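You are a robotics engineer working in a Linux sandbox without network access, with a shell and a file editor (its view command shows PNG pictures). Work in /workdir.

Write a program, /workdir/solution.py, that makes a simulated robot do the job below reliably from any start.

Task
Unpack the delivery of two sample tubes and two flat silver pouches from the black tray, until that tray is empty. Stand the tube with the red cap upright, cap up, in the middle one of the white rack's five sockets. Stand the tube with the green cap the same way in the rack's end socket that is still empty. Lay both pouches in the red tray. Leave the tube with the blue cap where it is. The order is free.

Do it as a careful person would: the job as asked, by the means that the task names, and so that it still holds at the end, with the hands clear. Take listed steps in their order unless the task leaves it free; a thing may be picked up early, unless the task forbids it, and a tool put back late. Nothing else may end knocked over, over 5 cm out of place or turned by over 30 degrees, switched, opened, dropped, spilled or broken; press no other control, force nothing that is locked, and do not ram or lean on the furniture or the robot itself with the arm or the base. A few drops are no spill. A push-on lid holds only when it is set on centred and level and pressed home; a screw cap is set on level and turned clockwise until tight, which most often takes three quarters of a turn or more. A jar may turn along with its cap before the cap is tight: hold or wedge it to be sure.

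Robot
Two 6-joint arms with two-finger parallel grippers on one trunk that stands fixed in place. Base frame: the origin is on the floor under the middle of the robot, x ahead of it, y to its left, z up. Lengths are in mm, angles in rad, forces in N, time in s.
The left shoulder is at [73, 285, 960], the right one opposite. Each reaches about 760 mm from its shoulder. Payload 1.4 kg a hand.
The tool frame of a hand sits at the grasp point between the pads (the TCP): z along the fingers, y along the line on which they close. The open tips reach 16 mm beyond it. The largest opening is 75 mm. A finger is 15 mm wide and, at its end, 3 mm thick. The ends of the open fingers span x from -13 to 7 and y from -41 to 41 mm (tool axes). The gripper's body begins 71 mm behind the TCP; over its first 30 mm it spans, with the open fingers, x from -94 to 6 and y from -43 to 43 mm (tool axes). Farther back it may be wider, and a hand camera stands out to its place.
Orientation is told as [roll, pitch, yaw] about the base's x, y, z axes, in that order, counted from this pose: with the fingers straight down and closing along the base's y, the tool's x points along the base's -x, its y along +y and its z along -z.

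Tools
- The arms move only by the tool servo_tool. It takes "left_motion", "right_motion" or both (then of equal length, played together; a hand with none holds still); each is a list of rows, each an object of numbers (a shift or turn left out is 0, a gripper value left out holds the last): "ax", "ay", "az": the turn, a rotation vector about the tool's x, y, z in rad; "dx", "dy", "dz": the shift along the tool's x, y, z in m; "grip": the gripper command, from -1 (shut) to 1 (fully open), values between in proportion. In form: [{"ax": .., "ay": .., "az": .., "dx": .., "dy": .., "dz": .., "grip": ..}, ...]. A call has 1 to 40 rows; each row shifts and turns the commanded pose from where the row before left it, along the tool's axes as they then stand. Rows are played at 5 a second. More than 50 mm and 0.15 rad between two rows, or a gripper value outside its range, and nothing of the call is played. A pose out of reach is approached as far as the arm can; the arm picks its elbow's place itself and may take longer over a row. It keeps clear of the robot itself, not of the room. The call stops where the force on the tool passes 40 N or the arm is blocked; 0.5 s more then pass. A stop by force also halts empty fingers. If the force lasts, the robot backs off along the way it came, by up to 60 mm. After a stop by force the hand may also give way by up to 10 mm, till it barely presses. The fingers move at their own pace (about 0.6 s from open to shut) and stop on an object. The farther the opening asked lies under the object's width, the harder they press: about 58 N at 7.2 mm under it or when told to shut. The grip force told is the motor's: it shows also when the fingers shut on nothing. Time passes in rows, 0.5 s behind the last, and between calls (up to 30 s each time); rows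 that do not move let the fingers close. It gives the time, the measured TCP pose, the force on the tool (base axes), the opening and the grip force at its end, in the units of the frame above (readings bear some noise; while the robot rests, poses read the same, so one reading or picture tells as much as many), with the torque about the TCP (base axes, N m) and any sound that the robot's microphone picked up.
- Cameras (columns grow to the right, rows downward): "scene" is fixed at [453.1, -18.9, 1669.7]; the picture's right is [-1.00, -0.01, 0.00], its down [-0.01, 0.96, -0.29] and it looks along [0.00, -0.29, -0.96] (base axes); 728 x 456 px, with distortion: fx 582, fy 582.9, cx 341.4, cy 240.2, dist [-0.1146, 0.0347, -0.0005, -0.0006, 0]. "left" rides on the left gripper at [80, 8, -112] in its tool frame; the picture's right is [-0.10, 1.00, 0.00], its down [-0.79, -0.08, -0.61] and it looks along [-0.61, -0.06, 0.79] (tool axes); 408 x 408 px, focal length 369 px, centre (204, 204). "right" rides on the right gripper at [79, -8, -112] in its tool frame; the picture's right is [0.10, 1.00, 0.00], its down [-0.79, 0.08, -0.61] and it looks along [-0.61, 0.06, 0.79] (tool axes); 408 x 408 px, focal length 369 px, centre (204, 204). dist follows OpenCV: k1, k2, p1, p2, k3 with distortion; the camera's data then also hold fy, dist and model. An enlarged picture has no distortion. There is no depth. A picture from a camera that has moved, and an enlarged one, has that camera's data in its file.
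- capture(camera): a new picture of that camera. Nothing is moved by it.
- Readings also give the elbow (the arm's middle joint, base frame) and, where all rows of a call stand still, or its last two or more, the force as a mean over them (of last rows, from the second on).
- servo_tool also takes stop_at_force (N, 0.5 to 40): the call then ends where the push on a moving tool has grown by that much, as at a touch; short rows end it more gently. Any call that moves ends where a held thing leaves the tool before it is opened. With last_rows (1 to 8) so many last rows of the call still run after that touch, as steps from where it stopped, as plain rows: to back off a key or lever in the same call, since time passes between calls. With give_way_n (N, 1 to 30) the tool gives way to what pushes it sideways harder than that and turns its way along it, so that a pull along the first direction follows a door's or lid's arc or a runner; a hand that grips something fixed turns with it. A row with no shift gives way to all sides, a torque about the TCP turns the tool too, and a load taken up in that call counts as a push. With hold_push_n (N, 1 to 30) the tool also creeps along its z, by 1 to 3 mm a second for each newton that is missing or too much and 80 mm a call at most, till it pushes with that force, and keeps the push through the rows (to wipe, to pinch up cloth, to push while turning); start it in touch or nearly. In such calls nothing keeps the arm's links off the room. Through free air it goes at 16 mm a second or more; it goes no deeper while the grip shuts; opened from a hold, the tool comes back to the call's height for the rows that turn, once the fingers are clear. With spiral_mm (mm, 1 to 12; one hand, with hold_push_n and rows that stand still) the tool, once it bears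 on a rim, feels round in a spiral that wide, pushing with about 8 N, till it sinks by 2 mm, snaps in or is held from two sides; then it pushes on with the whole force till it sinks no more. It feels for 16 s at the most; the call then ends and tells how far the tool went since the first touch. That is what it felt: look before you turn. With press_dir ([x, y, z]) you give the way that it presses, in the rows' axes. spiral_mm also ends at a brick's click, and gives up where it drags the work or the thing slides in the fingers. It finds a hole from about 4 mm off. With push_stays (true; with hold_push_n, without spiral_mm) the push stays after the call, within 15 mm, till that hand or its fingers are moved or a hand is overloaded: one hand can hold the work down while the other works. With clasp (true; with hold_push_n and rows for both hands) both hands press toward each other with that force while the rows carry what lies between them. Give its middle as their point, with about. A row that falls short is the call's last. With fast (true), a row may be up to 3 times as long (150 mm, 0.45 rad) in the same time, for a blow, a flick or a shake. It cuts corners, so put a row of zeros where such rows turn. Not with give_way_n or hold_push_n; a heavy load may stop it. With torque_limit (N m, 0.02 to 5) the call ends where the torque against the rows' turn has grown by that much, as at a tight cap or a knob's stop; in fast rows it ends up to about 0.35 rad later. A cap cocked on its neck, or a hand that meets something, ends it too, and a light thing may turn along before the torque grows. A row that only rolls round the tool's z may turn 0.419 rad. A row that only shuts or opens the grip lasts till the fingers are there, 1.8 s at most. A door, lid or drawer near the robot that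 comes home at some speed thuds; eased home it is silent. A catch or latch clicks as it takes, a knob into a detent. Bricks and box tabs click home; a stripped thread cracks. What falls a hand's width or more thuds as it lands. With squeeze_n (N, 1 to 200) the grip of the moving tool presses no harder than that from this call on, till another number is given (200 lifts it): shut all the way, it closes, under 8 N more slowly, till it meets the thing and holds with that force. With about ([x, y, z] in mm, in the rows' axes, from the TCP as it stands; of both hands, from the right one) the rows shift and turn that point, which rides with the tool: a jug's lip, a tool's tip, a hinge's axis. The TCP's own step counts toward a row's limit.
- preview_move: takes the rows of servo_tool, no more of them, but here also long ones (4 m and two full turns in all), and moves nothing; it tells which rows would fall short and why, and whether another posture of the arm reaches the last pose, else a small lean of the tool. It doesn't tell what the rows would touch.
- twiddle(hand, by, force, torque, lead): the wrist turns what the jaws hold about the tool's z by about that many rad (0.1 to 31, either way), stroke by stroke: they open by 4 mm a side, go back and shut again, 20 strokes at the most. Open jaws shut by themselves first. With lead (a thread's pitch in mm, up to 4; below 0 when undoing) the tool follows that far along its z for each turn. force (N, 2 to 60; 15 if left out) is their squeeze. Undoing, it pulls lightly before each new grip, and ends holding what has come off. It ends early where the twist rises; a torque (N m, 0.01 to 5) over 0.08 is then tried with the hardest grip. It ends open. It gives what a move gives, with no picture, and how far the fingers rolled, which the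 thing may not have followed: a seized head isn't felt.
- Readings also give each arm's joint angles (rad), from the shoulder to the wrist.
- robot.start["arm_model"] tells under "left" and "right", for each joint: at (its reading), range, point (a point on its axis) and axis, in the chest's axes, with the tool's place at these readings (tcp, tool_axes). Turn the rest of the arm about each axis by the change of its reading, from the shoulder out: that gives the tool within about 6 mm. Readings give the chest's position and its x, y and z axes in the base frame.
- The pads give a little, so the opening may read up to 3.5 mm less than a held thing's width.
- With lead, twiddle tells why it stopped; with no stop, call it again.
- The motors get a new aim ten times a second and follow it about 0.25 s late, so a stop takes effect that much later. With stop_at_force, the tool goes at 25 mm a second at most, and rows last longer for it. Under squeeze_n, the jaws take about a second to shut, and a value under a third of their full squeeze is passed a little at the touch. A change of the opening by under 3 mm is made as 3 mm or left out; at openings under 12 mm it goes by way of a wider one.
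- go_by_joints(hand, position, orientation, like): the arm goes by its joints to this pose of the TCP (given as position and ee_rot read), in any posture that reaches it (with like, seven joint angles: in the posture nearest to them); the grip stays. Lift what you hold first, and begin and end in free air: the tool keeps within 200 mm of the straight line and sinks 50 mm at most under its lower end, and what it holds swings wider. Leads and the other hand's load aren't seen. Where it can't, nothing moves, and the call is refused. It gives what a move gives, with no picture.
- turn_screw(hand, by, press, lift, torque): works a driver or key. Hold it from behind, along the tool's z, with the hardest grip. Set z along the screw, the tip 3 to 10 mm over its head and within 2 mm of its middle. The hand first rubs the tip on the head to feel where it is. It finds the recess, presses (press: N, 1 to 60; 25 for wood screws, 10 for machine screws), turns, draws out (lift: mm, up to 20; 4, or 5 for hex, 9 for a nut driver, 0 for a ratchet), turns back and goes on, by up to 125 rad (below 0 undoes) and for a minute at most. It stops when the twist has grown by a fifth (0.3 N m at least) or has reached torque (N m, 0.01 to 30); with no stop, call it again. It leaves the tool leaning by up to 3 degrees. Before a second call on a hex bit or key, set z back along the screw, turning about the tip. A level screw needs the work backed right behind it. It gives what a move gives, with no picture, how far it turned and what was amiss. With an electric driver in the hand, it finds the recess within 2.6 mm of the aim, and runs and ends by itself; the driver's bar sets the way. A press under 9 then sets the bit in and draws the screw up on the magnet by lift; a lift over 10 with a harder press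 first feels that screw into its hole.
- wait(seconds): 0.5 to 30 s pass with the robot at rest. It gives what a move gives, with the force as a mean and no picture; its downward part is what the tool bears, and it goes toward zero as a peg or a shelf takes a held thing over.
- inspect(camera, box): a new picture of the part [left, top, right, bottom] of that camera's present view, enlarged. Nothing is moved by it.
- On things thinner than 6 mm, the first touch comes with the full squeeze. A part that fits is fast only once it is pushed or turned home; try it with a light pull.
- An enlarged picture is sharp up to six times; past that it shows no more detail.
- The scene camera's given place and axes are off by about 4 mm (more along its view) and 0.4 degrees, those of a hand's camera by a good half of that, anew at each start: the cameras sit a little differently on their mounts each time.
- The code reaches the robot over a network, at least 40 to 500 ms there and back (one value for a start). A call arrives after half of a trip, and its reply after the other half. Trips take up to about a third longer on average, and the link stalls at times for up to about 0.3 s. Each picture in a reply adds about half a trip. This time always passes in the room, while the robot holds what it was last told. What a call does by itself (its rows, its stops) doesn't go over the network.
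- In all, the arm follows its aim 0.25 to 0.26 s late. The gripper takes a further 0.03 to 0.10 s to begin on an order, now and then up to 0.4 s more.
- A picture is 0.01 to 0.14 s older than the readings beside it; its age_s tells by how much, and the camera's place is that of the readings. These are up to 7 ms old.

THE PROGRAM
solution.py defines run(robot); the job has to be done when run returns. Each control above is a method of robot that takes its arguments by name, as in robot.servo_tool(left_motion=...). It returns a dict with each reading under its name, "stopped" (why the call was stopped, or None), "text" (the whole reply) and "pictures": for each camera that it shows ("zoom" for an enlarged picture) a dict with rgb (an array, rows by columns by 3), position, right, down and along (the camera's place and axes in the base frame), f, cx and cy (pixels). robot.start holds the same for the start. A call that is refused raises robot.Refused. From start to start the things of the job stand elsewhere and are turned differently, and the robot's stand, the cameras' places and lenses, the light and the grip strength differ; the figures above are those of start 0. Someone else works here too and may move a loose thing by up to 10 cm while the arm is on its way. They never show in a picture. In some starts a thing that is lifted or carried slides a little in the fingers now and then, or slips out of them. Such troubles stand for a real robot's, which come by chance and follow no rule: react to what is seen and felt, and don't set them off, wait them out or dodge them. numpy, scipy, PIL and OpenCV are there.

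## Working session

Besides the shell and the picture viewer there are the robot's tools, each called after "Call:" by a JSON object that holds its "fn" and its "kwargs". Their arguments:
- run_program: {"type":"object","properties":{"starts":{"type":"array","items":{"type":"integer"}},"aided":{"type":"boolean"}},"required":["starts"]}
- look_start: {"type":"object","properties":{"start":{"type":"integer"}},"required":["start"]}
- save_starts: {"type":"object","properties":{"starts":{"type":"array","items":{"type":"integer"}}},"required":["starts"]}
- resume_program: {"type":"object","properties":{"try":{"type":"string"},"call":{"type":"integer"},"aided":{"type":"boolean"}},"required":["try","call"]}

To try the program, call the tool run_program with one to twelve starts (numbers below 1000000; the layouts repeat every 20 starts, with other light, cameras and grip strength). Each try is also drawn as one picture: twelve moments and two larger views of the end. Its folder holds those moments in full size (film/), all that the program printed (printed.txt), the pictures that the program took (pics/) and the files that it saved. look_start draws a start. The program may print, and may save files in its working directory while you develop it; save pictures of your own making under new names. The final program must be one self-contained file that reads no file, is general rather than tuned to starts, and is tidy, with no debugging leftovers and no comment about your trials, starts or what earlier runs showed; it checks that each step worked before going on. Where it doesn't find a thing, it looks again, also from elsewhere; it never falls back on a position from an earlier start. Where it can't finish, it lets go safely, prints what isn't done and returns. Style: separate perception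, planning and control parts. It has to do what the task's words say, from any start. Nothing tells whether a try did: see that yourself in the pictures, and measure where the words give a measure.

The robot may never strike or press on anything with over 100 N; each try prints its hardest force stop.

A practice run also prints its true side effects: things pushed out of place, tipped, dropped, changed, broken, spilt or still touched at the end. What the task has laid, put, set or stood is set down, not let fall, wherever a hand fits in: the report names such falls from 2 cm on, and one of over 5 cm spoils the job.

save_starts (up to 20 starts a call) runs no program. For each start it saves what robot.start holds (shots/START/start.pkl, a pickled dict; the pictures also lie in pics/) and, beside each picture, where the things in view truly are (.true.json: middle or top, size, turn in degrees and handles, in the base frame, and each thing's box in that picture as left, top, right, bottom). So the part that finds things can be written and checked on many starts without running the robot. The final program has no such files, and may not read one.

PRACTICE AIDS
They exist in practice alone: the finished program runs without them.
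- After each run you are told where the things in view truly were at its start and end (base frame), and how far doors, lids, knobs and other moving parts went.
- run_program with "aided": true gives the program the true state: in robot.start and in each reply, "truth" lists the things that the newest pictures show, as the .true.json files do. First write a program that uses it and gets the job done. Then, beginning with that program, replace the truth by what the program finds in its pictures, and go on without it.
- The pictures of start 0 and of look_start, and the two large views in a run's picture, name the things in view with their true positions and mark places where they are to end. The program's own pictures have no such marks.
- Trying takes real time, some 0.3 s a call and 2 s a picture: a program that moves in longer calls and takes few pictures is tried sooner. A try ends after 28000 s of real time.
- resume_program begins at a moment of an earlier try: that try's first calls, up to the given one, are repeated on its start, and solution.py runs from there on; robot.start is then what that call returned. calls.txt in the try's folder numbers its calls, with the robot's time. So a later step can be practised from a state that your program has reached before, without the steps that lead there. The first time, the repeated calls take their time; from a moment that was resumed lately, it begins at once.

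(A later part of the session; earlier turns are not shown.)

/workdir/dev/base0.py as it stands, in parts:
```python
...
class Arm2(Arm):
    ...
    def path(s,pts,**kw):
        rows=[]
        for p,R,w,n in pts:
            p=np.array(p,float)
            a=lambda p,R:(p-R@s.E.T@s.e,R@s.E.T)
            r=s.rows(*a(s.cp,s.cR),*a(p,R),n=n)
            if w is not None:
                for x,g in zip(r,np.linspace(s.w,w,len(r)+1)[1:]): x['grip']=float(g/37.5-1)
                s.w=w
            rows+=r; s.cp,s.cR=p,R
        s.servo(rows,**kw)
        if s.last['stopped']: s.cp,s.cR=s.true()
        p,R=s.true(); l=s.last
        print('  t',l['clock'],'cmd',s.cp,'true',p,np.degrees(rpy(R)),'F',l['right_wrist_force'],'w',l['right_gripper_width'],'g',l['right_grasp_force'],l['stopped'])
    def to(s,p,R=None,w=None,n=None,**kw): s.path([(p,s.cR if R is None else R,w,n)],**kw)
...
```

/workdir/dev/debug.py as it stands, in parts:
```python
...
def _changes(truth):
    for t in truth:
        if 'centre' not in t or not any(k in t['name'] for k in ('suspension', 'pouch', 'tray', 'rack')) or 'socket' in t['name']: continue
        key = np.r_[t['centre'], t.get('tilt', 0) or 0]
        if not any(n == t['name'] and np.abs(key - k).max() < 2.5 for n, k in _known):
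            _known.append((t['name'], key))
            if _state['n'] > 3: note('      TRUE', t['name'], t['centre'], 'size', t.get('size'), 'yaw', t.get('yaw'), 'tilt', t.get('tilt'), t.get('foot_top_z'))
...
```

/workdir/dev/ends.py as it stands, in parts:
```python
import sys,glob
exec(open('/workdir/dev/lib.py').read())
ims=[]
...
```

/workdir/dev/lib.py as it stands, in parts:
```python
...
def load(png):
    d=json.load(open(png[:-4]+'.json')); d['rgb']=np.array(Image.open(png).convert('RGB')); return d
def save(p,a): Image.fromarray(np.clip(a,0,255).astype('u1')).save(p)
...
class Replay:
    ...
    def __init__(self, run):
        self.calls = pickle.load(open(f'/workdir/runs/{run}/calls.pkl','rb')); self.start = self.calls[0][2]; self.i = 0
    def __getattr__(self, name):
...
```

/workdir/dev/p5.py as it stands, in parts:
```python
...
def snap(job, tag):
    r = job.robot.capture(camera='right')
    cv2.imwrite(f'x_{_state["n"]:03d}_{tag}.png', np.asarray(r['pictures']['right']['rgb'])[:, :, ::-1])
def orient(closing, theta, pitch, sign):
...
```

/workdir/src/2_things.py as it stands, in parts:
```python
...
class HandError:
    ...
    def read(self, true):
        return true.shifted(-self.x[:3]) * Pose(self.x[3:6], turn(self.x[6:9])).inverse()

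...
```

View /tmp/m.png

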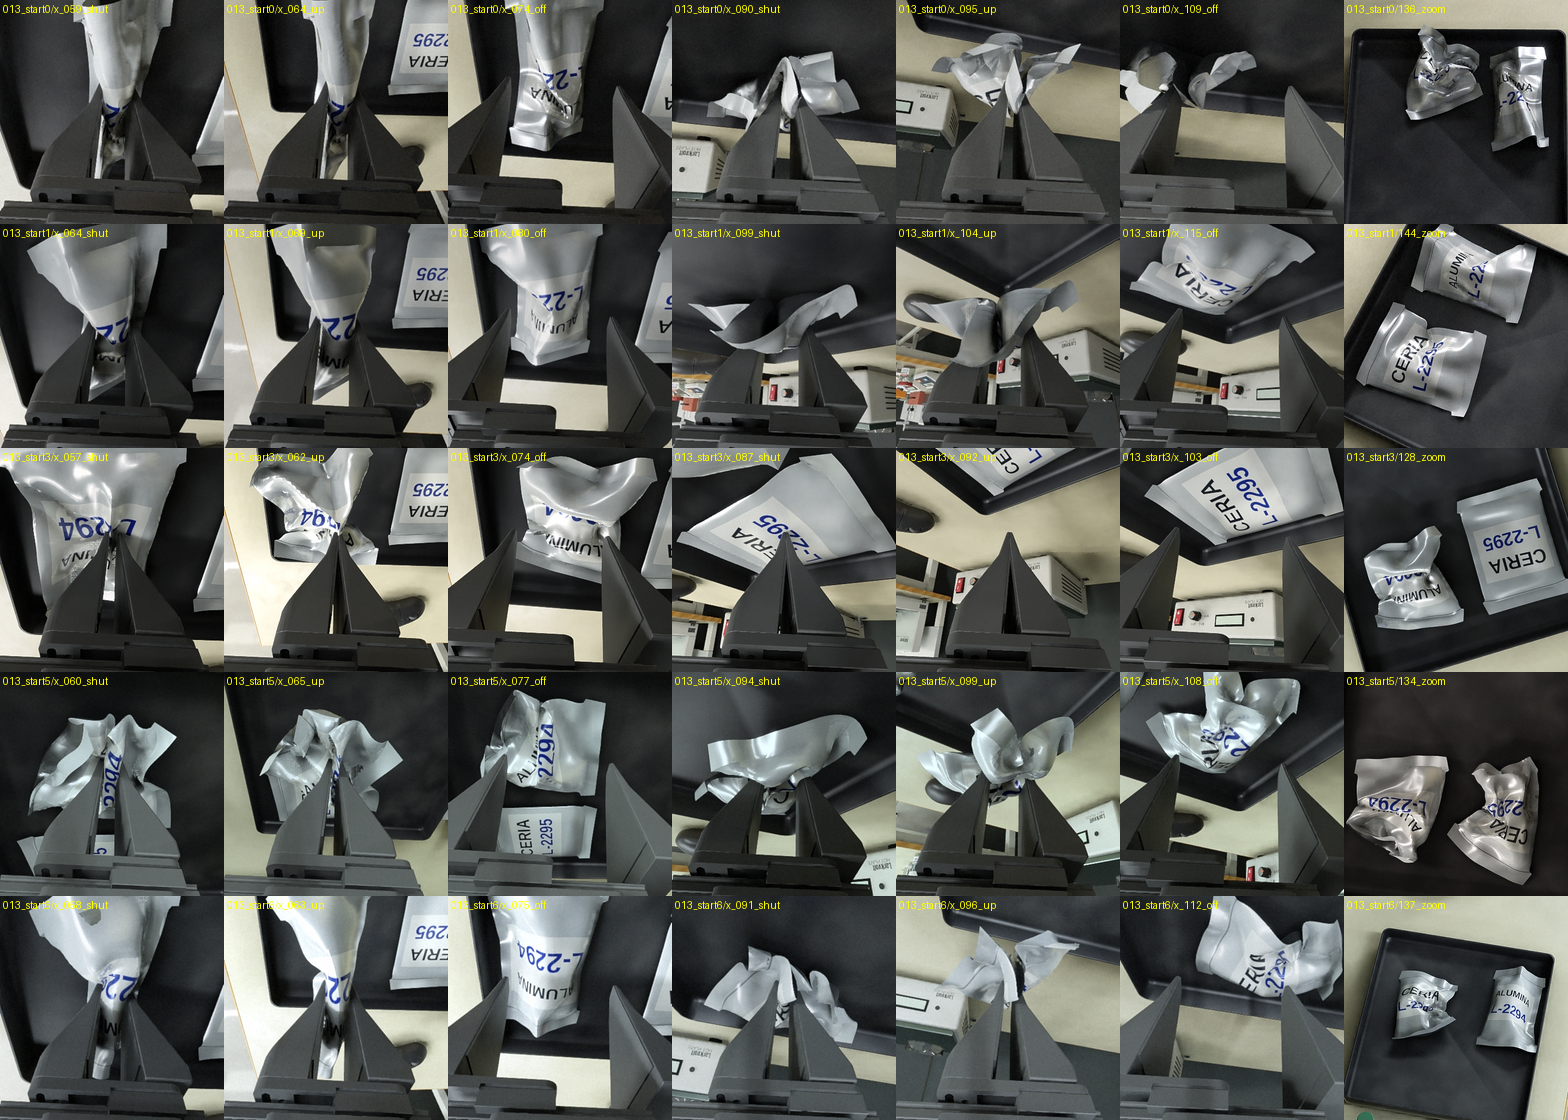

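```bash
cd /workdir && grep -a -v -E "glance|survey|tubes=|cap " runs/013_start2/log.txt | sed -n '8,60p' | sed -E 's/size \([^)]*\)//; s/suspension //' | tr -s ' ' | cut -c1-165
```

```text
[22s #11] mv r 4 aim [ 433.1 -414.1 816.6] off [1. 0.1 3.2] tilt 15.97 F [-0.5 1.1 0.5] w 21.00 g 21.30 
[22s #12] TRUE tube (430.00, -407.00, 787.00) yaw 3.00 tilt 2 (744.00, 830.00)
[22s #12] refit same=[0.33, 0.63, 0.41] best=[1.0, 0.82, 0.89] x=[-2. 4.1 0.4] r=[-2.2 -1.4]
[22s #12] held held=<[20.9 1.8 68.5] yaw162.6 z[-14.4 2.2 -55.4]>
[24s #13] mv r 6 aim [ 433.2 -414.3 876. ] off [-3.9 2. -7.9] tilt 14.20 F [ 0.7 0.3 -3.2] w 21.00 g 21.00 
[27s #14] mv r 8 aim [ 540.1 -332. 875.8] off [-1.2 -2.8 4.3] tilt 14.88 F [-7.8 1.3 -1.4] w 21.00 g 21.40 
[27s #15] TRUE tube (532.00, -333.00, 848.00) yaw 19.00 tilt 0 (805.00, 890.00)
[27s #15] held held=<[20.9 1.8 68.5] yaw162.6 z[-14.4 2.2 -55.4]>
[30s #16] mv r 9 aim [ 577.3 -305.9 860.8] off [-0.7 -1.3 1.9] tilt 14.32 F [ 1.8 -0.5 0.4] w 21.00 g 20.80 
[30s #17] TRUE tube (569.00, -302.00, 829.00) yaw 20.00 tilt 1 (787.00, 872.00)
[30s #17] held held=<[20.9 1.8 68.5] yaw162.6 z[-14.4 2.2 -55.4]>
[30s #17] high [-1.5 -1.4 7.4]
[31s #18] mv r 3 aim [ 578.3 -304.5 856.4] off [-2.4 -1. -0. ] tilt 14.41 F [0.9, -0.3, -0.1] w 21.00 g 21.30 
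[31s #18] over [-2.1 0.4 2.6]
[33s #19] mv r 5 aim [ 577.5 -305.8 883.8] off [ 0.4 -0.4 3.8] tilt 15.37 F [-7.6 0.2 -1.6] w 21.00 g 21.00 
[33s #20] TRUE tube (571.00, -300.00, 856.00) yaw 20.00 tilt 1 (813.00, 899.00)
[33s #20] refit same=[1.0, 0.53, 0.37] best=[1.0, 0.43, 0.68] x=[0.05, -0.08, -0.11] r=[0.5 3.7]
[33s #20] held held=<[25.7 2.5 67.2] yaw162.3 z[-17.9 1.7 -54.4]>
[36s #21] mv r 6 aim [ 578.1 -305.9 861.2] off [-1.7 -0.3 -5.1] tilt 17.27 F [ 6.9 -0.5 0.5] w 21.00 g 21.40 
[36s #22] TRUE tube (571.00, -301.00, 823.00) yaw 20.00 tilt 2 (781.00, 866.00)
[36s #22] refit same=[1.0, 0.34, 0.26] best=[1.0, 0.5, 0.79] x=[0.06, 0.28, -0.19] r=[-0.6 -1.5]
[36s #22] held held=<[23.8 1.9 68. ] yaw162.4 z[-16.5 2.3 -54.8]>
[36s #22] high [-0.76, -0.56, 0.9]
[37s #23] mv r 3 aim [ 579.4 -305.7 857.3] off [-0.5 -0.7 1.9] tilt 17.78 F [-6.7 -0.4 -0.1] w 21.00 g 20.90 
[37s #23] over [ 2.4 -0.9 4.8]
[39s #24] mv r 5 aim [ 577.7 -306. 884.2] off [-0.6 -0.8 3.3] tilt 17.10 F [-9.2 -0.6 -1.9] w 21.00 g 21.30 
[39s #25] held held=<[23.8 1.9 68. ] yaw162.4 z[-16.5 2.3 -54.8]>
[41s #26] mv r 5 aim [ 577.7 -306.2 861.2] off [ 0.8 -0.6 6.3] tilt 17.15 F [3.2 0.8 1.9] w 21.00 g 21.10 
[41s #27] TRUE tube (573.00, -300.00, 836.00) yaw 20.00 tilt 2 (793.00, 879.00)
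[41s #27] held held=<[23.8 1.9 68. ] yaw162.4 z[-16.5 2.3 -54.8]>
[41s #27] high [ 1.4 -0.4 13.5]
[43s #28] mv r 4 aim [ 576.8 -305.7 852.9] off [-0.4 -0.8 2.5] tilt 16.76 F [-5.5 0. -0.9] w 21.00 g 21.10 
[43s #28] over [-1.3 -0.5 1.2]
[45s #29] mv r 5 aim [ 578. -305.4 837.8] off [ 0.2 -0.8 14.9] tilt 17.27 F [4.7 0.9 5.1] w 21.00 g 21.10 
[45s #29] in [ 1.1 -0.2 -1.6]
[47s #30] mv r 7 aim [ 577.6 -306.3 884.2] off [-0.71, -0.2, -0.42] tilt 16.82 F [-5.3 0.9 -0.6] w 21.00 g 21.10 
[47s #31] TRUE tube (571.00, -300.00, 852.00) yaw 20.00 tilt 2 (809.00, 895.00)
[47s #31] refit same=[1.0, 0.34, 0.47] best=[1.0, 0.55, 0.51] x=[-0.14, -0.62, 0.26] r=[1.3 2.7]
[47s #31] held held=<[23.8 1.9 68. ] yaw162.4 z[-16.5 2.3 -54.8]>
[49s #32] mv r 5 aim [ 577.7 -306.3 861.2] off [0.6 0.3 5.1] tilt 17.07 F [0.9, -0.3, 0.1] w 21.00 g 21.10 
[49s #33] held held=<[23.8 1.9 68. ] yaw162.4 z[-16.5 2.3 -54.8]>
[49s #33] high [ 0.8 -0.5 12.1]
[50s #34] mv r 3 aim [ 577.2 -306.2 854.2] off [ 1.5 -0.2 6.4] tilt 17.20 F [0.7 0.3 1.5] w 21.00 g 21.00 
[50s #34] over [ 1.3 -0.7 6.3]
[52s #35] mv r 5 aim [ 576.3 -305.7 833.9] off [ 1.1 -0.9 18.6] tilt 17.31 F [-2.6 0.3 5.1] w 21.00 g 20.90 
[52s #35] in [ 0.2 -0.9 -1.8]
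[54s #36] mv r 7 aim [ 577.8 -305.9 884.2] off [ 1.1 -0.1 4.2] tilt 17.20 F [-7.5 -0.5 -2.1] w 21.00 g 21.50 
[54s #37] held held=<[23.8 1.9 68. ] yaw162.4 z[-16.5 2.3 -54.8]>
[56s #38] mv r 5 aim [ 577.8 -305.9 861.2] off [0.5 0.5 2. ] tilt 16.78 F [ 9.1 -0.9 1.7] w 21.00 g 21.20 
[56s #39] TRUE tube (572.00, -300.00, 831.00) yaw 20.00 tilt 2 (788.00, 874.00)
[56s #39] held held=<[23.8 1.9 68. ] yaw162.4 z[-16.5 2.3 -54.8]>
[56s #39] high [0.3 0.5 8.6]
[58s #40] mv r 3 aim [ 577.4 -306.5 857.2] off [-0.87, 0.08, 0.46] tilt 16.59 F [3.7 0. 1.4] w 21.00 g 21.00 
```

```bash
cd /workdir && cat > /tmp/t3.py <<'E'
exec(open('/workdir/dev/lib.py').read())
tiles=[]
for run,idx in (('013_start2',(12,15,17,20,22,27,31)),('013_start0',None),('013_start5',None),('013_start6',None)):
    calls=pickle.load(open(f'/workdir/runs/{run}/calls.pkl','rb')); w=75; row=[]
    for i,(n,kw,r) in enumerate(calls):
        if 'right_gripper_width' in r: w=r['right_gripper_width']
        if n=='capture' and kw['camera']=='right' and 18<w<24 and (idx is None or i in idx) and i<50:
            im=cv2.resize(np.asarray(r['pictures']['right']['rgb'])[20:230,130:290],None,fx=1.4,fy=1.4,interpolation=cv2.INTER_CUBIC).copy(); cv2.putText(im,f'{run[4:]} {i}',(2,12),0,.45,(255,255,0)); row.append(im)
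    row=(row+[row[0]*0]*8)[:8]; tiles.append(np.hstack(row))
save('/tmp/m.png',np.vstack(tiles))
E
python3 /tmp/t3.py
```

```text
(no output)
```

View /tmp/m.png

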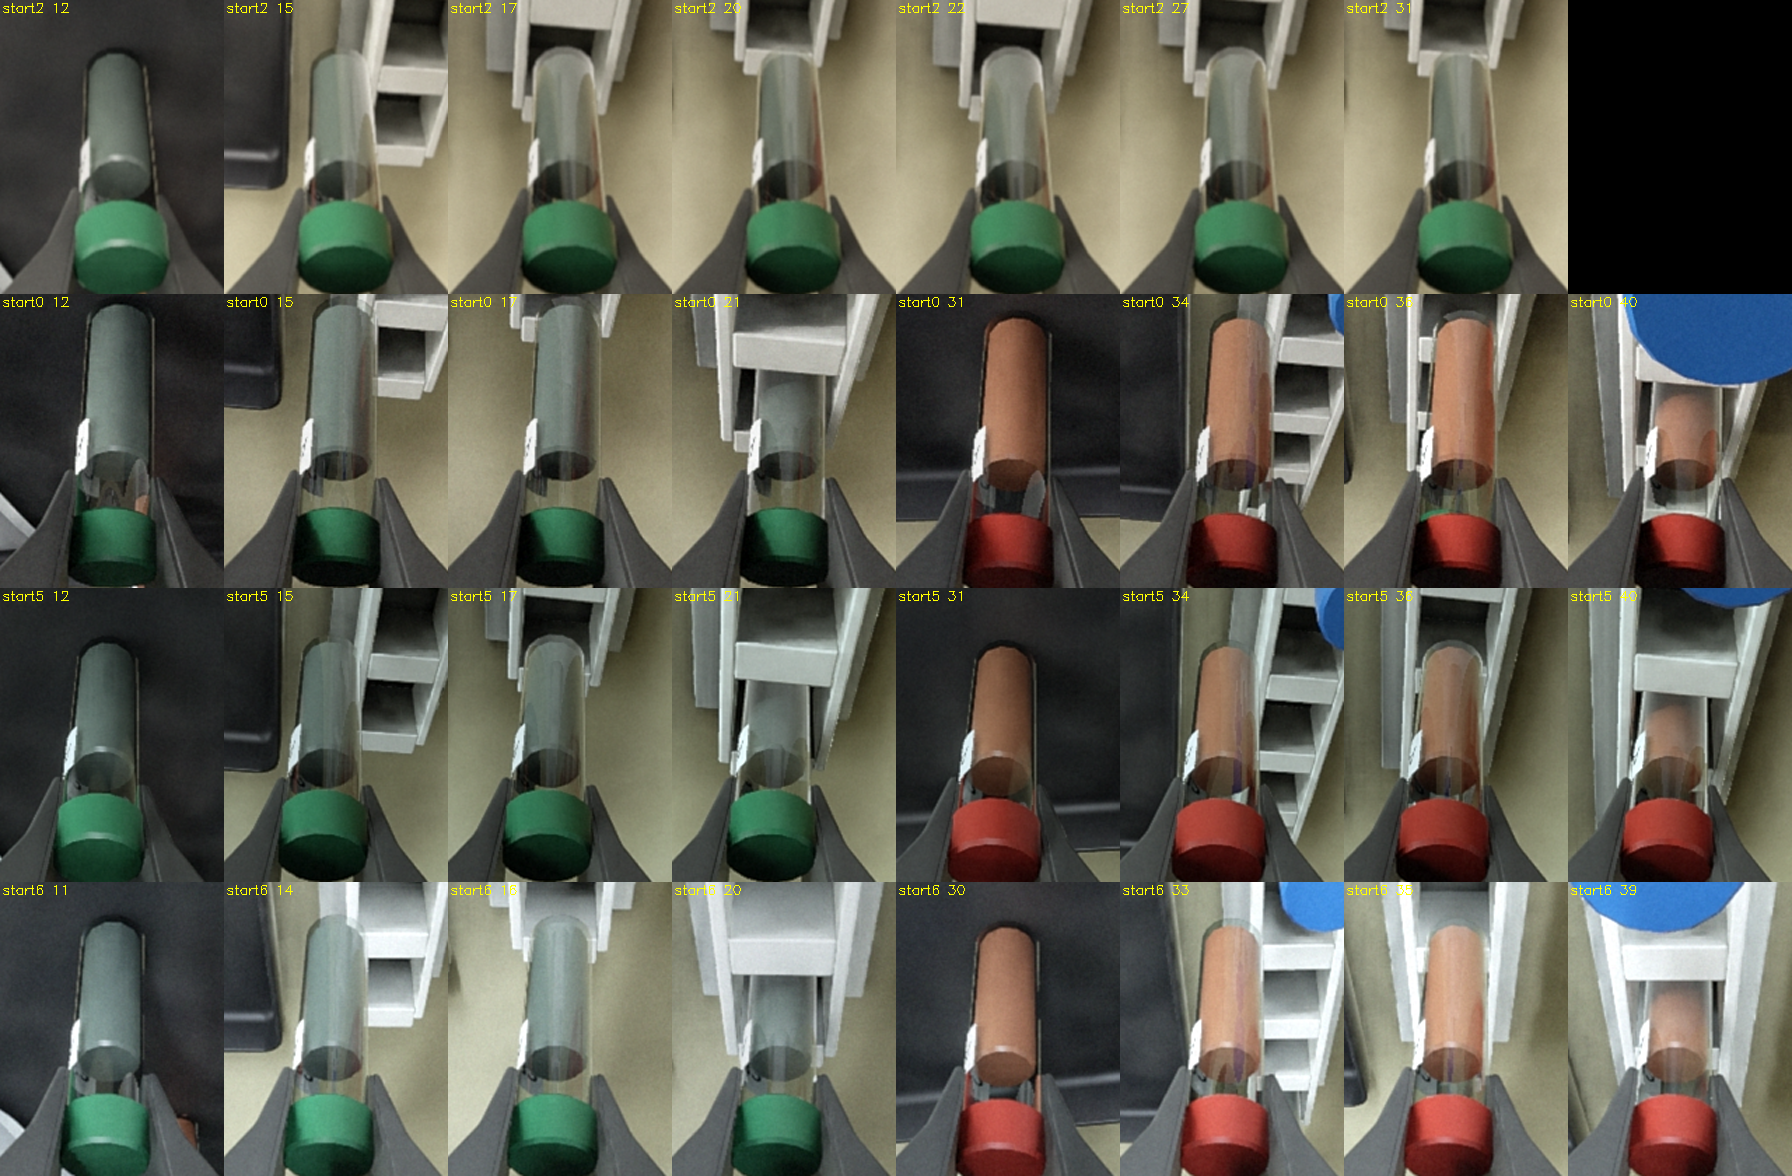

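```bash
cd /workdir && wc -l src/*.py dev/*.py && cat dev/build.sh && cat src/0_head.py src/1_vision.py
```

```text
   104 src/0_head.py
   433 src/1_vision.py
   219 src/2_things.py
   228 src/3_plan.py
    95 src/4_control.py
   315 src/5_job.py
   102 dev/base0.py
    53 dev/debug.py
    23 dev/e1.py
    12 dev/e2.py
     9 dev/e3.py
    25 dev/e4.py
    34 dev/e5.py
    10 dev/ends.py
   103 dev/fit0.py
    38 dev/lib.py
    13 dev/mont.py
     7 dev/p1.py
    50 dev/p2.py
    98 dev/p3.py
   116 dev/p4.py
    94 dev/p5.py
    17 dev/util.py
     4 dev/which.py
  2202 total
#!/bin/bash
# build.sh [extra files]: development build with logging
cd /workdir; cat src/*.py "$@" dev/debug.py > solution.py; python3 -m py_compile solution.py; date
"""Unpack two sample tubes and two pouches from the black tray.

Parts: geometry, perception (pictures -> places of things and of the hand),
planning (places -> hand poses), control (hand poses -> robot calls), the job.
Lengths are in mm, angles in rad.
"""
from dataclasses import dataclass, field

import cv2
import numpy as np

# ----------------------------------------------------------------------------
# Geometry
# ----------------------------------------------------------------------------

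UP = np.array([0.0, 0.0, 1.0])
FINGERS_DOWN = np.diag([-1.0, 1.0, -1.0])
DEG = np.pi / 180


def turn(vector):
    return cv2.Rodrigues(np.asarray(vector, float))[0]


def turn_vector(matrix):
    return cv2.Rodrigues(np.ascontiguousarray(matrix))[0].ravel()


def unit(vector):
    return vector / (np.linalg.norm(vector, axis=-1, keepdims=True) + 1e-12)


def wrap(angle, period=2 * np.pi):
    return (angle + period / 2) % period - period / 2


def bearing(vector):
    return float(np.arctan2(vector[1], vector[0]))


def level(angle):
    """The level unit vector with this bearing."""
    return np.array([np.cos(angle), np.sin(angle), 0.0])


def apart(a, b):
    """Distance between two points as seen from above."""
    return float(np.hypot(a[0] - b[0], a[1] - b[1]))


def lean(axis):
    """Angle between an axis and the vertical."""
    return float(np.arccos(np.clip(axis[2], -1, 1)))


def swing(a, b):
    """The shortest turn that takes unit vector a to unit vector b."""
    normal = np.cross(a, b)
    return turn(unit(normal) * np.arctan2(np.linalg.norm(normal), a @ b))


@dataclass(frozen=True, eq=False)
class Pose:
    p: np.ndarray
    R: np.ndarray = field(default_factory=lambda: np.eye(3))

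    @staticmethod
    def flat(x, y, z, yaw=0.0):
        return Pose(np.array([x, y, z], float), turn(UP * yaw))

    @property
    def yaw(self):
        return bearing(self.R[:, 0])

    @property
    def axis(self):
        return self.R[:, 2]

    def __mul__(self, other):
        return Pose(self.p + self.R @ other.p, self.R @ other.R)

    def inverse(self):
        return Pose(-self.R.T @ self.p, self.R.T)

    def outer(self, points):
        return np.asarray(points, float) @ self.R.T + self.p

    def inner(self, points):
        return (np.asarray(points, float) - self.p) @ self.R

    def shifted(self, shift):
        return Pose(self.p + shift, self.R)

    def at_height(self, z):
        return Pose(np.array([self.p[0], self.p[1], z]), self.R)

    def toward(self, other, share):
        return Pose(self.p + share * (other.p - self.p),
                    self.R @ turn(share * turn_vector(self.R.T @ other.R)))

    def angle_to(self, other):
        return float(np.linalg.norm(turn_vector(self.R.T @ other.R)))


# ----------------------------------------------------------------------------
# Perception: pictures, shapes and fitting
# ----------------------------------------------------------------------------

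class View:
    """A picture with its lens, the pose of its camera and a mask of usable pixels."""

    def __init__(self, picture):
        self.rgb = cv2.GaussianBlur(np.asarray(picture["rgb"], np.float32), (0, 0), 0.8)
        axes = np.array([picture["right"], picture["down"], picture["along"]], float).T
        u, _, vt = np.linalg.svd(axes)
        self.pose = Pose(np.array(picture["position"], float), u @ vt)
        self.focal = np.array([picture["f"], picture.get("fy", picture["f"])], float)
        self.centre = np.array([picture["cx"], picture["cy"]], float)
        self.dist = np.array(picture.get("dist", np.zeros(5)), float)
        self.usable = np.ones(self.rgb.shape[:2], np.uint8)
        self._channels = {}

    def pixels(self, local):
        """Pixels of points given in the camera's frame; far outside for unseen ones."""
        depth = np.maximum(local[..., 2], 1.0)
        x, y = local[..., 0] / depth, local[..., 1] / depth
        r2 = x * x + y * y
        if self.dist.any():
            k1, k2, p1, p2, k3 = self.dist
            gain = np.where(r2 < 1.5, 1 + r2 * (k1 + r2 * (k2 + r2 * k3)), 1.0)
            x, y = (x * gain + 2 * p1 * x * y + p2 * (r2 + 2 * x * x),
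                    y * gain + 2 * p2 * x * y + p1 * (r2 + 2 * y * y))
        return np.clip(np.stack([x, y], -1) * self.focal + self.centre, -9000, 9000)

    def project(self, points):
        return self.pixels(self.pose.inner(points))

    def ray(self, pixel):
        seen = ((np.asarray(pixel, float) - self.centre) / self.focal).reshape(1, 1, 2)
        x, y = cv2.undistortPoints(seen, np.eye(3), self.dist).ravel()
        return self.pose.R @ unit(np.array([x, y, 1.0]))

    def on_level(self, pixel, z):
        ray = self.ray(pixel)
        return self.pose.p + ray * (z - self.pose.p[2]) / min(ray[2], -1e-3)

    @staticmethod
    def sample(image, pixels):
        at = np.asarray(pixels, np.float32) - 0.5
        return cv2.remap(image, at[..., 0], at[..., 1], cv2.INTER_LINEAR,
                         borderMode=cv2.BORDER_REPLICATE)

    def sees(self, pixels, border=2):
        height, width = self.usable.shape
        u, v = pixels[..., 0], pixels[..., 1]
        inside = (u > border) & (u < width - border) & (v > border) & (v < height - border)
        return inside & (self.usable[np.clip(v, 0, height - 1).astype(int),
                                     np.clip(u, 0, width - 1).astype(int)] > 0)

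    def silhouette(self, points, margin=0):
        """Mask of the convex hull of these points."""
        mask = np.zeros_like(self.usable)
        local = self.pose.inner(points)
        local = local[local[:, 2] > 15]
        if len(local) >= 3:
            hull = cv2.convexHull(self.pixels(local).astype(np.int32))
            cv2.fillConvexPoly(mask, hull, 1)
            if margin:
                cv2.polylines(mask, [hull], True, 1, 2 * margin)
        return mask > 0

    def channel(self, name):
        """An image that is high on things of that kind and steps down at their edges."""
        if name not in self._channels:
            r, g, b = cv2.split(self.rgb)
            self._channels[name] = {
                "dark": lambda: (b - r - g) / 100,
                "white": lambda: b / 100,
                "red": lambda: (r - 1.3 * g) / 70,
                "green": lambda: (g - 1.2 * r) / 60,
                "blue": lambda: (b - 1.2 * r) / 80,
            }[name]()
        return self._channels[name]

    def learn_channel(self, name, colour):
        """Add a channel that is high where the picture has this colour."""
        self._channels[name] = -np.minimum(np.linalg.norm(self.rgb - colour, axis=2), 110) / 90

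    def coloured(self, name):
        """Mask of the strongly red, green or blue pixels."""
        r, g, b = cv2.split(self.rgb + 4)
        if name == "red":
            return (r > 2.1 * g) & (r > 2.0 * b) & (r > 55)
        if name == "green":
            return (g > 1.35 * r) & (g > 1.1 * b) & (g > 45)
        return (b > 2.2 * r) & (b > 1.3 * g) & (g > 1.35 * r) & (b > 55)


def block(low, high):
    return np.array([[x, y, z] for x in (low[0], high[0]) for y in (low[1], high[1])
                     for z in (low[2], high[2])], float)


def rounded_outline(half_x, half_y, radius, spacing):
    """Points and outward normals round a rectangle with rounded corners."""
    points, normals = [], []
    for side, (out, along) in enumerate([(half_x, half_y), (half_y, half_x)] * 2):
        frame = turn(UP * side * np.pi / 2)
        straight = along - radius
        for s in np.linspace(-straight, straight, int(2 * straight / spacing) + 1):
            points.append(frame @ [out, s, 0])
            normals.append(frame[:, 0])
        for angle in (22 * DEG, 45 * DEG, 68 * DEG):
            points.append(frame @ ([out - radius, straight, 0] + radius * level(angle)))
            normals.append(frame @ level(angle))
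    return np.array(points), np.array(normals)


def inset(x, y, half_x, half_y):
    """How far inside a rectangle these points lie (below 0 outside)."""
    return np.minimum(half_x - np.abs(x), half_y - np.abs(y))


class Tray:
    """An open tray; its origin is under its middle."""
    FLOOR = 4.0

    def __init__(self, half_x, half_y, height, corner, foot_inset, foot_z, channel):
        self.half = np.array([half_x, half_y])
        self.height, self.channel = height, channel
        self.radius = float(np.hypot(half_x, half_y))
        rim, self.normals = rounded_outline(half_x, half_y, corner, 6)
        self.rings = np.stack([rim + UP * height, rim - self.normals * foot_inset + UP * foot_z])
        self.hull = self.rings.reshape(-1, 3)

    def edges(self, eye):
        """Points of the outline as seen from eye, outward directions and tangents."""
        rays = self.rings - eye
        outermost = ((rays * self.normals).sum(-1) / np.maximum(-rays[..., 2], 1)).argmax(0)
        points = self.rings[outermost, np.arange(len(self.normals))]
        return points, self.normals, np.cross(UP, self.normals)

    def pattern(self, x, y):
        depth = inset(x, y, *self.half)
        return (depth > 0) & (depth < 7), (depth < -2) & (depth > -9)

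    def distance(self, points):
        """Distance of points from the walls."""
        x, y, z = points.T
        return np.hypot(np.maximum(np.abs(inset(x, y, *self.half) - 2.5) - 2.5, 0),
                        np.maximum(z - self.height, 0))


class Rack:
    """Five square sockets in a row along x; its origin is under its middle."""
    channel = "white"
    height, FLOOR, PITCH, radius = 40.0, 5.0, 40.0, 118.0
    half = np.array([107.0, 30.0])
    BOXES = ([((-107, -30, 0), (107, 30, 5)), ((-100, 14, 5), (100, 18, 40)),
              ((-100, -18, 5), (100, -14, 40))]
             + [((c - 6, -14, 5), (c + 6, 14, 40)) for c in range(-100, 101, 40)])
    hull = np.vstack([block((-107, -30, 0), (107, 30, 5)), block((-106, -18, 5), (106, 18, 40))])

    def __init__(self):
        lines = []
        for s in (1, -1):
            lines += [((-98, 18 * s, 40), (98, 18 * s, 40), (0, s, 0), 4),
                      ((106 * s, -12, 40), (106 * s, 12, 40), (s, 0, 0), 2),
                      ((-105, 30 * s, 5), (105, 30 * s, 5), (0, s, 0), 6)]
            for c in range(-80, 81, 40):
                lines += [((c - 12, 14 * s, 40), (c + 12, 14 * s, 40), (0, -s, 0), 4),
                          ((c + 14 * s, -12, 40), (c + 14 * s, 12, 40), (-s, 0, 0), 3)]
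        samples = []
        for a, b, normal, spacing in lines:
            a, b = np.array(a, float), np.array(b, float)
            count = int(np.linalg.norm(b - a) / spacing)
            samples += [(a + (b - a) * (i + 0.5) / count, normal, unit(b - a)) for i in range(count)]
        self.points, self.normals, self.tangents = (np.array(c, float) for c in zip(*samples))

    def edges(self, eye):
        points = self.points.copy()
        points[(points[:, 2] < 6) & (((eye - points) * self.normals).sum(1) > 0), 2] = 0
        start = points + 0.3 * self.normals
        rays = eye - start + 1e-9
        clear = np.ones(len(points), bool)
        for low, high in self.BOXES:
            near, far = (low - start) / rays, (high - start) / rays
            enter, leave = np.minimum(near, far).max(1), np.maximum(near, far).min(1)
            clear &= ~((leave > enter) & (enter > 1e-3))
        return points[clear], self.normals[clear], self.tangents[clear]

    def pattern(self, x, y):
        depth = inset(x, y, 106, 18)
        hole = (inset(wrap(x, self.PITCH), y, 14, 14) > 0) & (np.abs(x) < 100)
        return (depth > 0) & ~hole, hole | ((depth < 0) & (depth > -10) & (np.abs(y) < 18))

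    def distance(self, points):
        return np.min([np.linalg.norm(np.maximum(np.abs(points) - corner, 0), axis=1)
                       for corner in ((107, 30, 5), (106, 18, 40))], axis=0)


class Cylinder:
    """A cylinder round z."""

    def __init__(self, radius, low, high, channel, ends=(True, True), sides=True):
        self.radius, self.low, self.high = radius, low, high
        self.channel, self.ends, self.sides = channel, ends, sides
        self.normals = np.array([level(a) for a in np.arange(0, 360, 9) * DEG])
        self.hull = np.vstack([self.normals * radius + UP * z for z in (low, high)])

    def edges(self, eye):
        points, outward, tangents = ([np.zeros((0, 3))] for _ in range(3))
        facing = self.normals @ eye > self.radius
        for z, sign, wanted in zip((self.low, self.high), (-1, 1), self.ends):
            normals = self.normals[facing != ((eye[2] - z) * sign > 0)]
            if wanted:
                points.append(normals * self.radius + UP * z)
                outward.append(normals + UP * sign)
                tangents.append(np.cross(UP, normals))
        distance = np.hypot(eye[0], eye[1])
        if self.sides and distance > self.radius:
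            heights = np.arange(self.low + 1.5, self.high - 1, 2.0)[:, None]
            for sign in (-1, 1):
                normal = level(bearing(eye) + sign * np.arccos(self.radius / distance))
                points.append(normal * self.radius + UP * heights)
                outward.append(np.tile(normal, (len(heights), 1)))
                tangents.append(np.tile(UP, (len(heights), 1)))
        return np.vstack(points), np.vstack(outward), np.vstack(tangents)


BLACK_TRAY = Tray(139.5, 149.5, 28.3, 12.0, 1.5, 4.0, "dark")
RED_TRAY = Tray(90.5, 70.5, 28.5, 14.0, 3.0, 1.5, "red")
FIXTURES = {"black tray": BLACK_TRAY, "red tray": RED_TRAY, "rack": Rack()}
RACK = FIXTURES["rack"]
SOCKET_DEPTH = RACK.height - RACK.FLOOR

# A tube's origin is the middle of its foot.
TUBE_LENGTH, CAP_HEIGHT, CAP_RADIUS = 85.0, 13.0, 11.6
CAP_MIDDLE = TUBE_LENGTH - CAP_HEIGHT / 2
CAPS = {colour: Cylinder(CAP_RADIUS, TUBE_LENGTH - CAP_HEIGHT, TUBE_LENGTH, colour)
        for colour in ("red", "green", "blue")}
FILLING_SIDES = Cylinder(8.55, 3.3, 48.0, "filling", ends=(False, False))
FILLING_END = Cylinder(8.55, 3.3, 48.0, "filling", ends=(True, False), sides=False)
TUBE = Cylinder(CAP_RADIUS, 0.0, TUBE_LENGTH, None)
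POUCH_HALF, POUCH_THICKNESS = np.array([69.0, 47.0]), 12.0


@dataclass
class Edges:
    """Where the outline of one shape was found in a picture."""
    points: np.ndarray
    normals: np.ndarray
    found: np.ndarray
    weights: np.ndarray

    def misses(self, view, local):
        return ((view.pixels(local.outer(self.points)) - self.found) * self.normals).sum(1)


def find_edges(view, shape, local, reach, free=None):
    """Seek a shape's outline within reach pixels; local is its pose in the camera's frame."""
    points, outward, tangents = shape.edges(local.inner(np.zeros(3)))
    pixels = view.pixels(local.outer(points))
    keep = view.sees(pixels, 3) & (local.outer(points)[:, 2] > 20)
    if free is not None:
        keep[keep] = free[pixels[keep, 1].astype(int), pixels[keep, 0].astype(int)]
    points, outward, tangents, pixels = points[keep], outward[keep], tangents[keep], pixels[keep]
    if not len(points):
        return Edges(points, pixels, pixels, np.zeros(0))
    along = unit(view.pixels(local.outer(points + 0.5 * tangents)) - pixels)
    normals = np.stack([-along[:, 1], along[:, 0]], 1)
    outside = view.pixels(local.outer(points + 0.5 * outward)) - pixels
    normals *= np.sign((outside * normals).sum(1))[:, None]
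    steps = np.arange(-reach - 1.5, reach + 1.6, 0.5)
    lines = pixels[:, None] + normals[:, None] * steps[:, None]
    image = view.channel(shape.channel)
    profile = sum(view.sample(image, lines + along[:, None] * s) for s in (-1.5, 0, 1.5)) / 3
    drop, steps = profile[:, :-4] - profile[:, 4:], steps[2:-2]
    merit = np.minimum(drop, 0.3 + 0.05 * drop) * np.exp(-0.5 * (steps / reach) ** 2)
    rows, best = np.arange(len(points)), merit[:, 1:-1].argmax(1) + 1
    for _ in range(3):
        here = drop[rows, best]
        best = np.clip(best + (drop[rows, best + 1] > here) - (drop[rows, best - 1] > here),
                       1, len(steps) - 2)
    before, peak, after = drop[rows, best - 1], drop[rows, best], drop[rows, best + 1]
    fine = 0.5 * (before - after) / np.minimum(before - 2 * peak + after, -1e-6)
    offsets = steps[best] + 0.5 * np.clip(fine, -1, 1)
    return Edges(points, normals, pixels + normals * offsets[:, None],
                 np.clip((peak - 0.04) / 0.1, 0, 1))


@dataclass
class Fit:
    x: np.ndarray
    covariance: np.ndarray
    matched: np.ndarray
    sought: np.ndarray

    @property
    def shares(self):
        return self.matched / np.maximum(self.sought, 1)


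def fit_shapes(view, shapes, place, mean, covariance, reaches, guess=None, free=None):
    """Fit parameters x, under a Gaussian prior, so that the shapes' outlines lie on edges.

    place(x) gives each shape's pose in the camera's frame.
    """
    x = np.array(mean if guess is None else guess, float)
    prior = np.linalg.inv(covariance)
    nudges = np.sqrt(np.diag(covariance)) * 1e-3
    free = free or [None] * len(shapes)
    for reach in reaches:
        edges = [find_edges(view, shape, local, reach, mask)
                 for shape, local, mask in zip(shapes, place(x), free)]

        def misses(at):
            return [e.misses(view, local) for e, local in zip(edges, place(at))]

        strength = np.concatenate([e.weights for e in edges])
        here = np.concatenate(misses(x))
        slope = np.stack([(np.concatenate(misses(x + step)) - here) / step.sum()
                          for step in np.diag(nudges)], 1)
        change = np.zeros_like(x)
        for _ in range(5):
            weights = 0.5 * strength / (1 + ((here + slope @ change) / (reach / 3)) ** 2) ** 2
            information = (slope.T * weights) @ slope + prior
            change = -np.linalg.solve(information, (slope.T * weights) @ here + prior @ (x - mean))
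        x = x + change
    matched = [(e.weights * (np.abs(m) < 1.5)).sum() for e, m in zip(edges, misses(x))]
    return Fit(x, np.linalg.inv(information), np.array(matched),
               np.array([len(e.weights) for e in edges]))


def spread(*deviations):
    return np.diag(np.square(np.array(deviations, float)))


class Plan:
    """A view redrawn as seen from above, true to scale on one level."""

    def __init__(self, view, z, region, step):
        (x0, y0), (x1, y1) = region
        self.view, self.z, self.step = view, z, step
        self.x, self.y = np.meshgrid(np.arange(x0, x1, step), np.arange(y0, y1, step))
        self.pixels = view.project(np.stack([self.x, self.y, np.full_like(self.x, z)], -1))
        self.seen = view.sees(self.pixels)

    def redraw(self, image):
        return self.view.sample(np.asarray(image, np.float32), self.pixels)

    def usual(self, values):
        return float(np.median(values[self.seen]))

    def best_match(self, evidence, pattern, radius, angles):
        """Score and pose of the pattern that has most evidence inside and least around it."""
        count = int(radius / self.step) + 1
        x, y = np.meshgrid(*[np.arange(-count, count + 1) * self.step] * 2)
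        evidence = np.where(self.seen, evidence, 0).astype(np.float32)
        best = (-np.inf, None)
        for angle in angles:
            c, s = np.cos(angle), np.sin(angle)
            inside, around = pattern(c * x + s * y, c * y - s * x)
            kernel = (inside / inside.sum() - around / around.sum()).astype(np.float32)
            scores = cv2.filter2D(evidence, -1, kernel, borderType=cv2.BORDER_CONSTANT)
            at = np.unravel_index(scores.argmax(), scores.shape)
            if scores[at] > best[0]:
                best = (float(scores[at]), Pose.flat(self.x[at], self.y[at], self.z, angle))
        return best


def around(point, radius):
    return (point[0] - radius, point[1] - radius), (point[0] + radius, point[1] + radius)


def search_fixture(view, shape, bench, region, angles=None):
    """Score and rough pose of a tray or the rack."""
    plan = Plan(view, bench + shape.height, region, 2.0 if shape is RACK else 3.5)
    if not plan.seen.any():
        return 0.0, None
    red, green, blue = cv2.split(np.log(plan.redraw(view.rgb) + 8))
    light, cold = green - plan.usual(green), blue - green - plan.usual(blue - green)
    if shape is RED_TRAY:
        evidence = np.clip(2 * (red - green - 0.4), -0.5, 0.5)
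    elif shape is RACK:
        evidence = np.clip(light + np.minimum(2 * cold, 0.3), -0.5, 0.6)
    else:
        evidence = np.clip(np.minimum(-light - 0.3, 5 * (cold - 0.07)), -0.4, 0.4)
    if angles is None:
        angles = np.arange(-90, 90, 3) * DEG
    score, pose = plan.best_match(evidence, shape.pattern, shape.radius + 20, angles)
    return score, pose.at_height(bench)


def refine_fixture(view, shape, pose, reaches=(8, 5, 3, 3), free=None, rise=0.01):
    """A fixture's pose fitted to its edges, and the fit."""
    to_camera = view.pose.inverse()
    fit = fit_shapes(view, [shape], lambda x: [to_camera * Pose.flat(*x)],
                     np.r_[pose.p, pose.yaw], spread(8, 8, rise, 4 * DEG), reaches, free=[free])
    return Pose.flat(*fit.x), fit


def find_bench(view, region, heights):
    """The height of the bench, from the size at which a tray shows."""
    angles = np.arange(-90, 90, 4.5) * DEG
    for shape in (RED_TRAY, BLACK_TRAY):
        found = [search_fixture(view, shape, z, region, angles) for z in heights]
        found = sorted((f for f in found if f[1]), key=lambda f: -f[0])[:3]
        fits = [refine_fixture(view, shape, pose, (8, 5, 3, 3), rise=40) for _, pose in found]
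        fits = [(fit.matched[0], pose.p[2]) for pose, fit in fits if fit.shares[0] > 0.7]
        if fits:
            return max(fits)[1]
    return None


def refine_bench(view, fixtures):
    """The bench's height and the fixtures' poses, fitted together."""
    names, to_camera = list(fixtures), view.pose.inverse()

    def poses(x):
        return [Pose.flat(a, b, x[0], yaw) for a, b, yaw in x[1:].reshape(-1, 3)]

    mean = np.concatenate([[fixtures[names[0]].p[2]]]
                          + [np.r_[fixtures[n].p[:2], fixtures[n].yaw] for n in names])
    fit = fit_shapes(view, [FIXTURES[n] for n in names], lambda x: [to_camera * p for p in poses(x)],
                     mean, spread(15, *[8, 8, 2 * DEG] * len(names)), (4, 3, 3))
    return float(fit.x[0]), dict(zip(names, poses(fit.x)))


def find_fixture(view, shape, bench, region, free=None):
    _, pose = search_fixture(view, shape, bench, region)
    if pose is None:
        return None
    pose, fit = refine_fixture(view, shape, pose, (5, 3, 3) if shape is RACK else (8, 5, 3, 3), free)
    return pose if fit.shares[0] > 0.4 and fit.matched[0] > 30 else None
```

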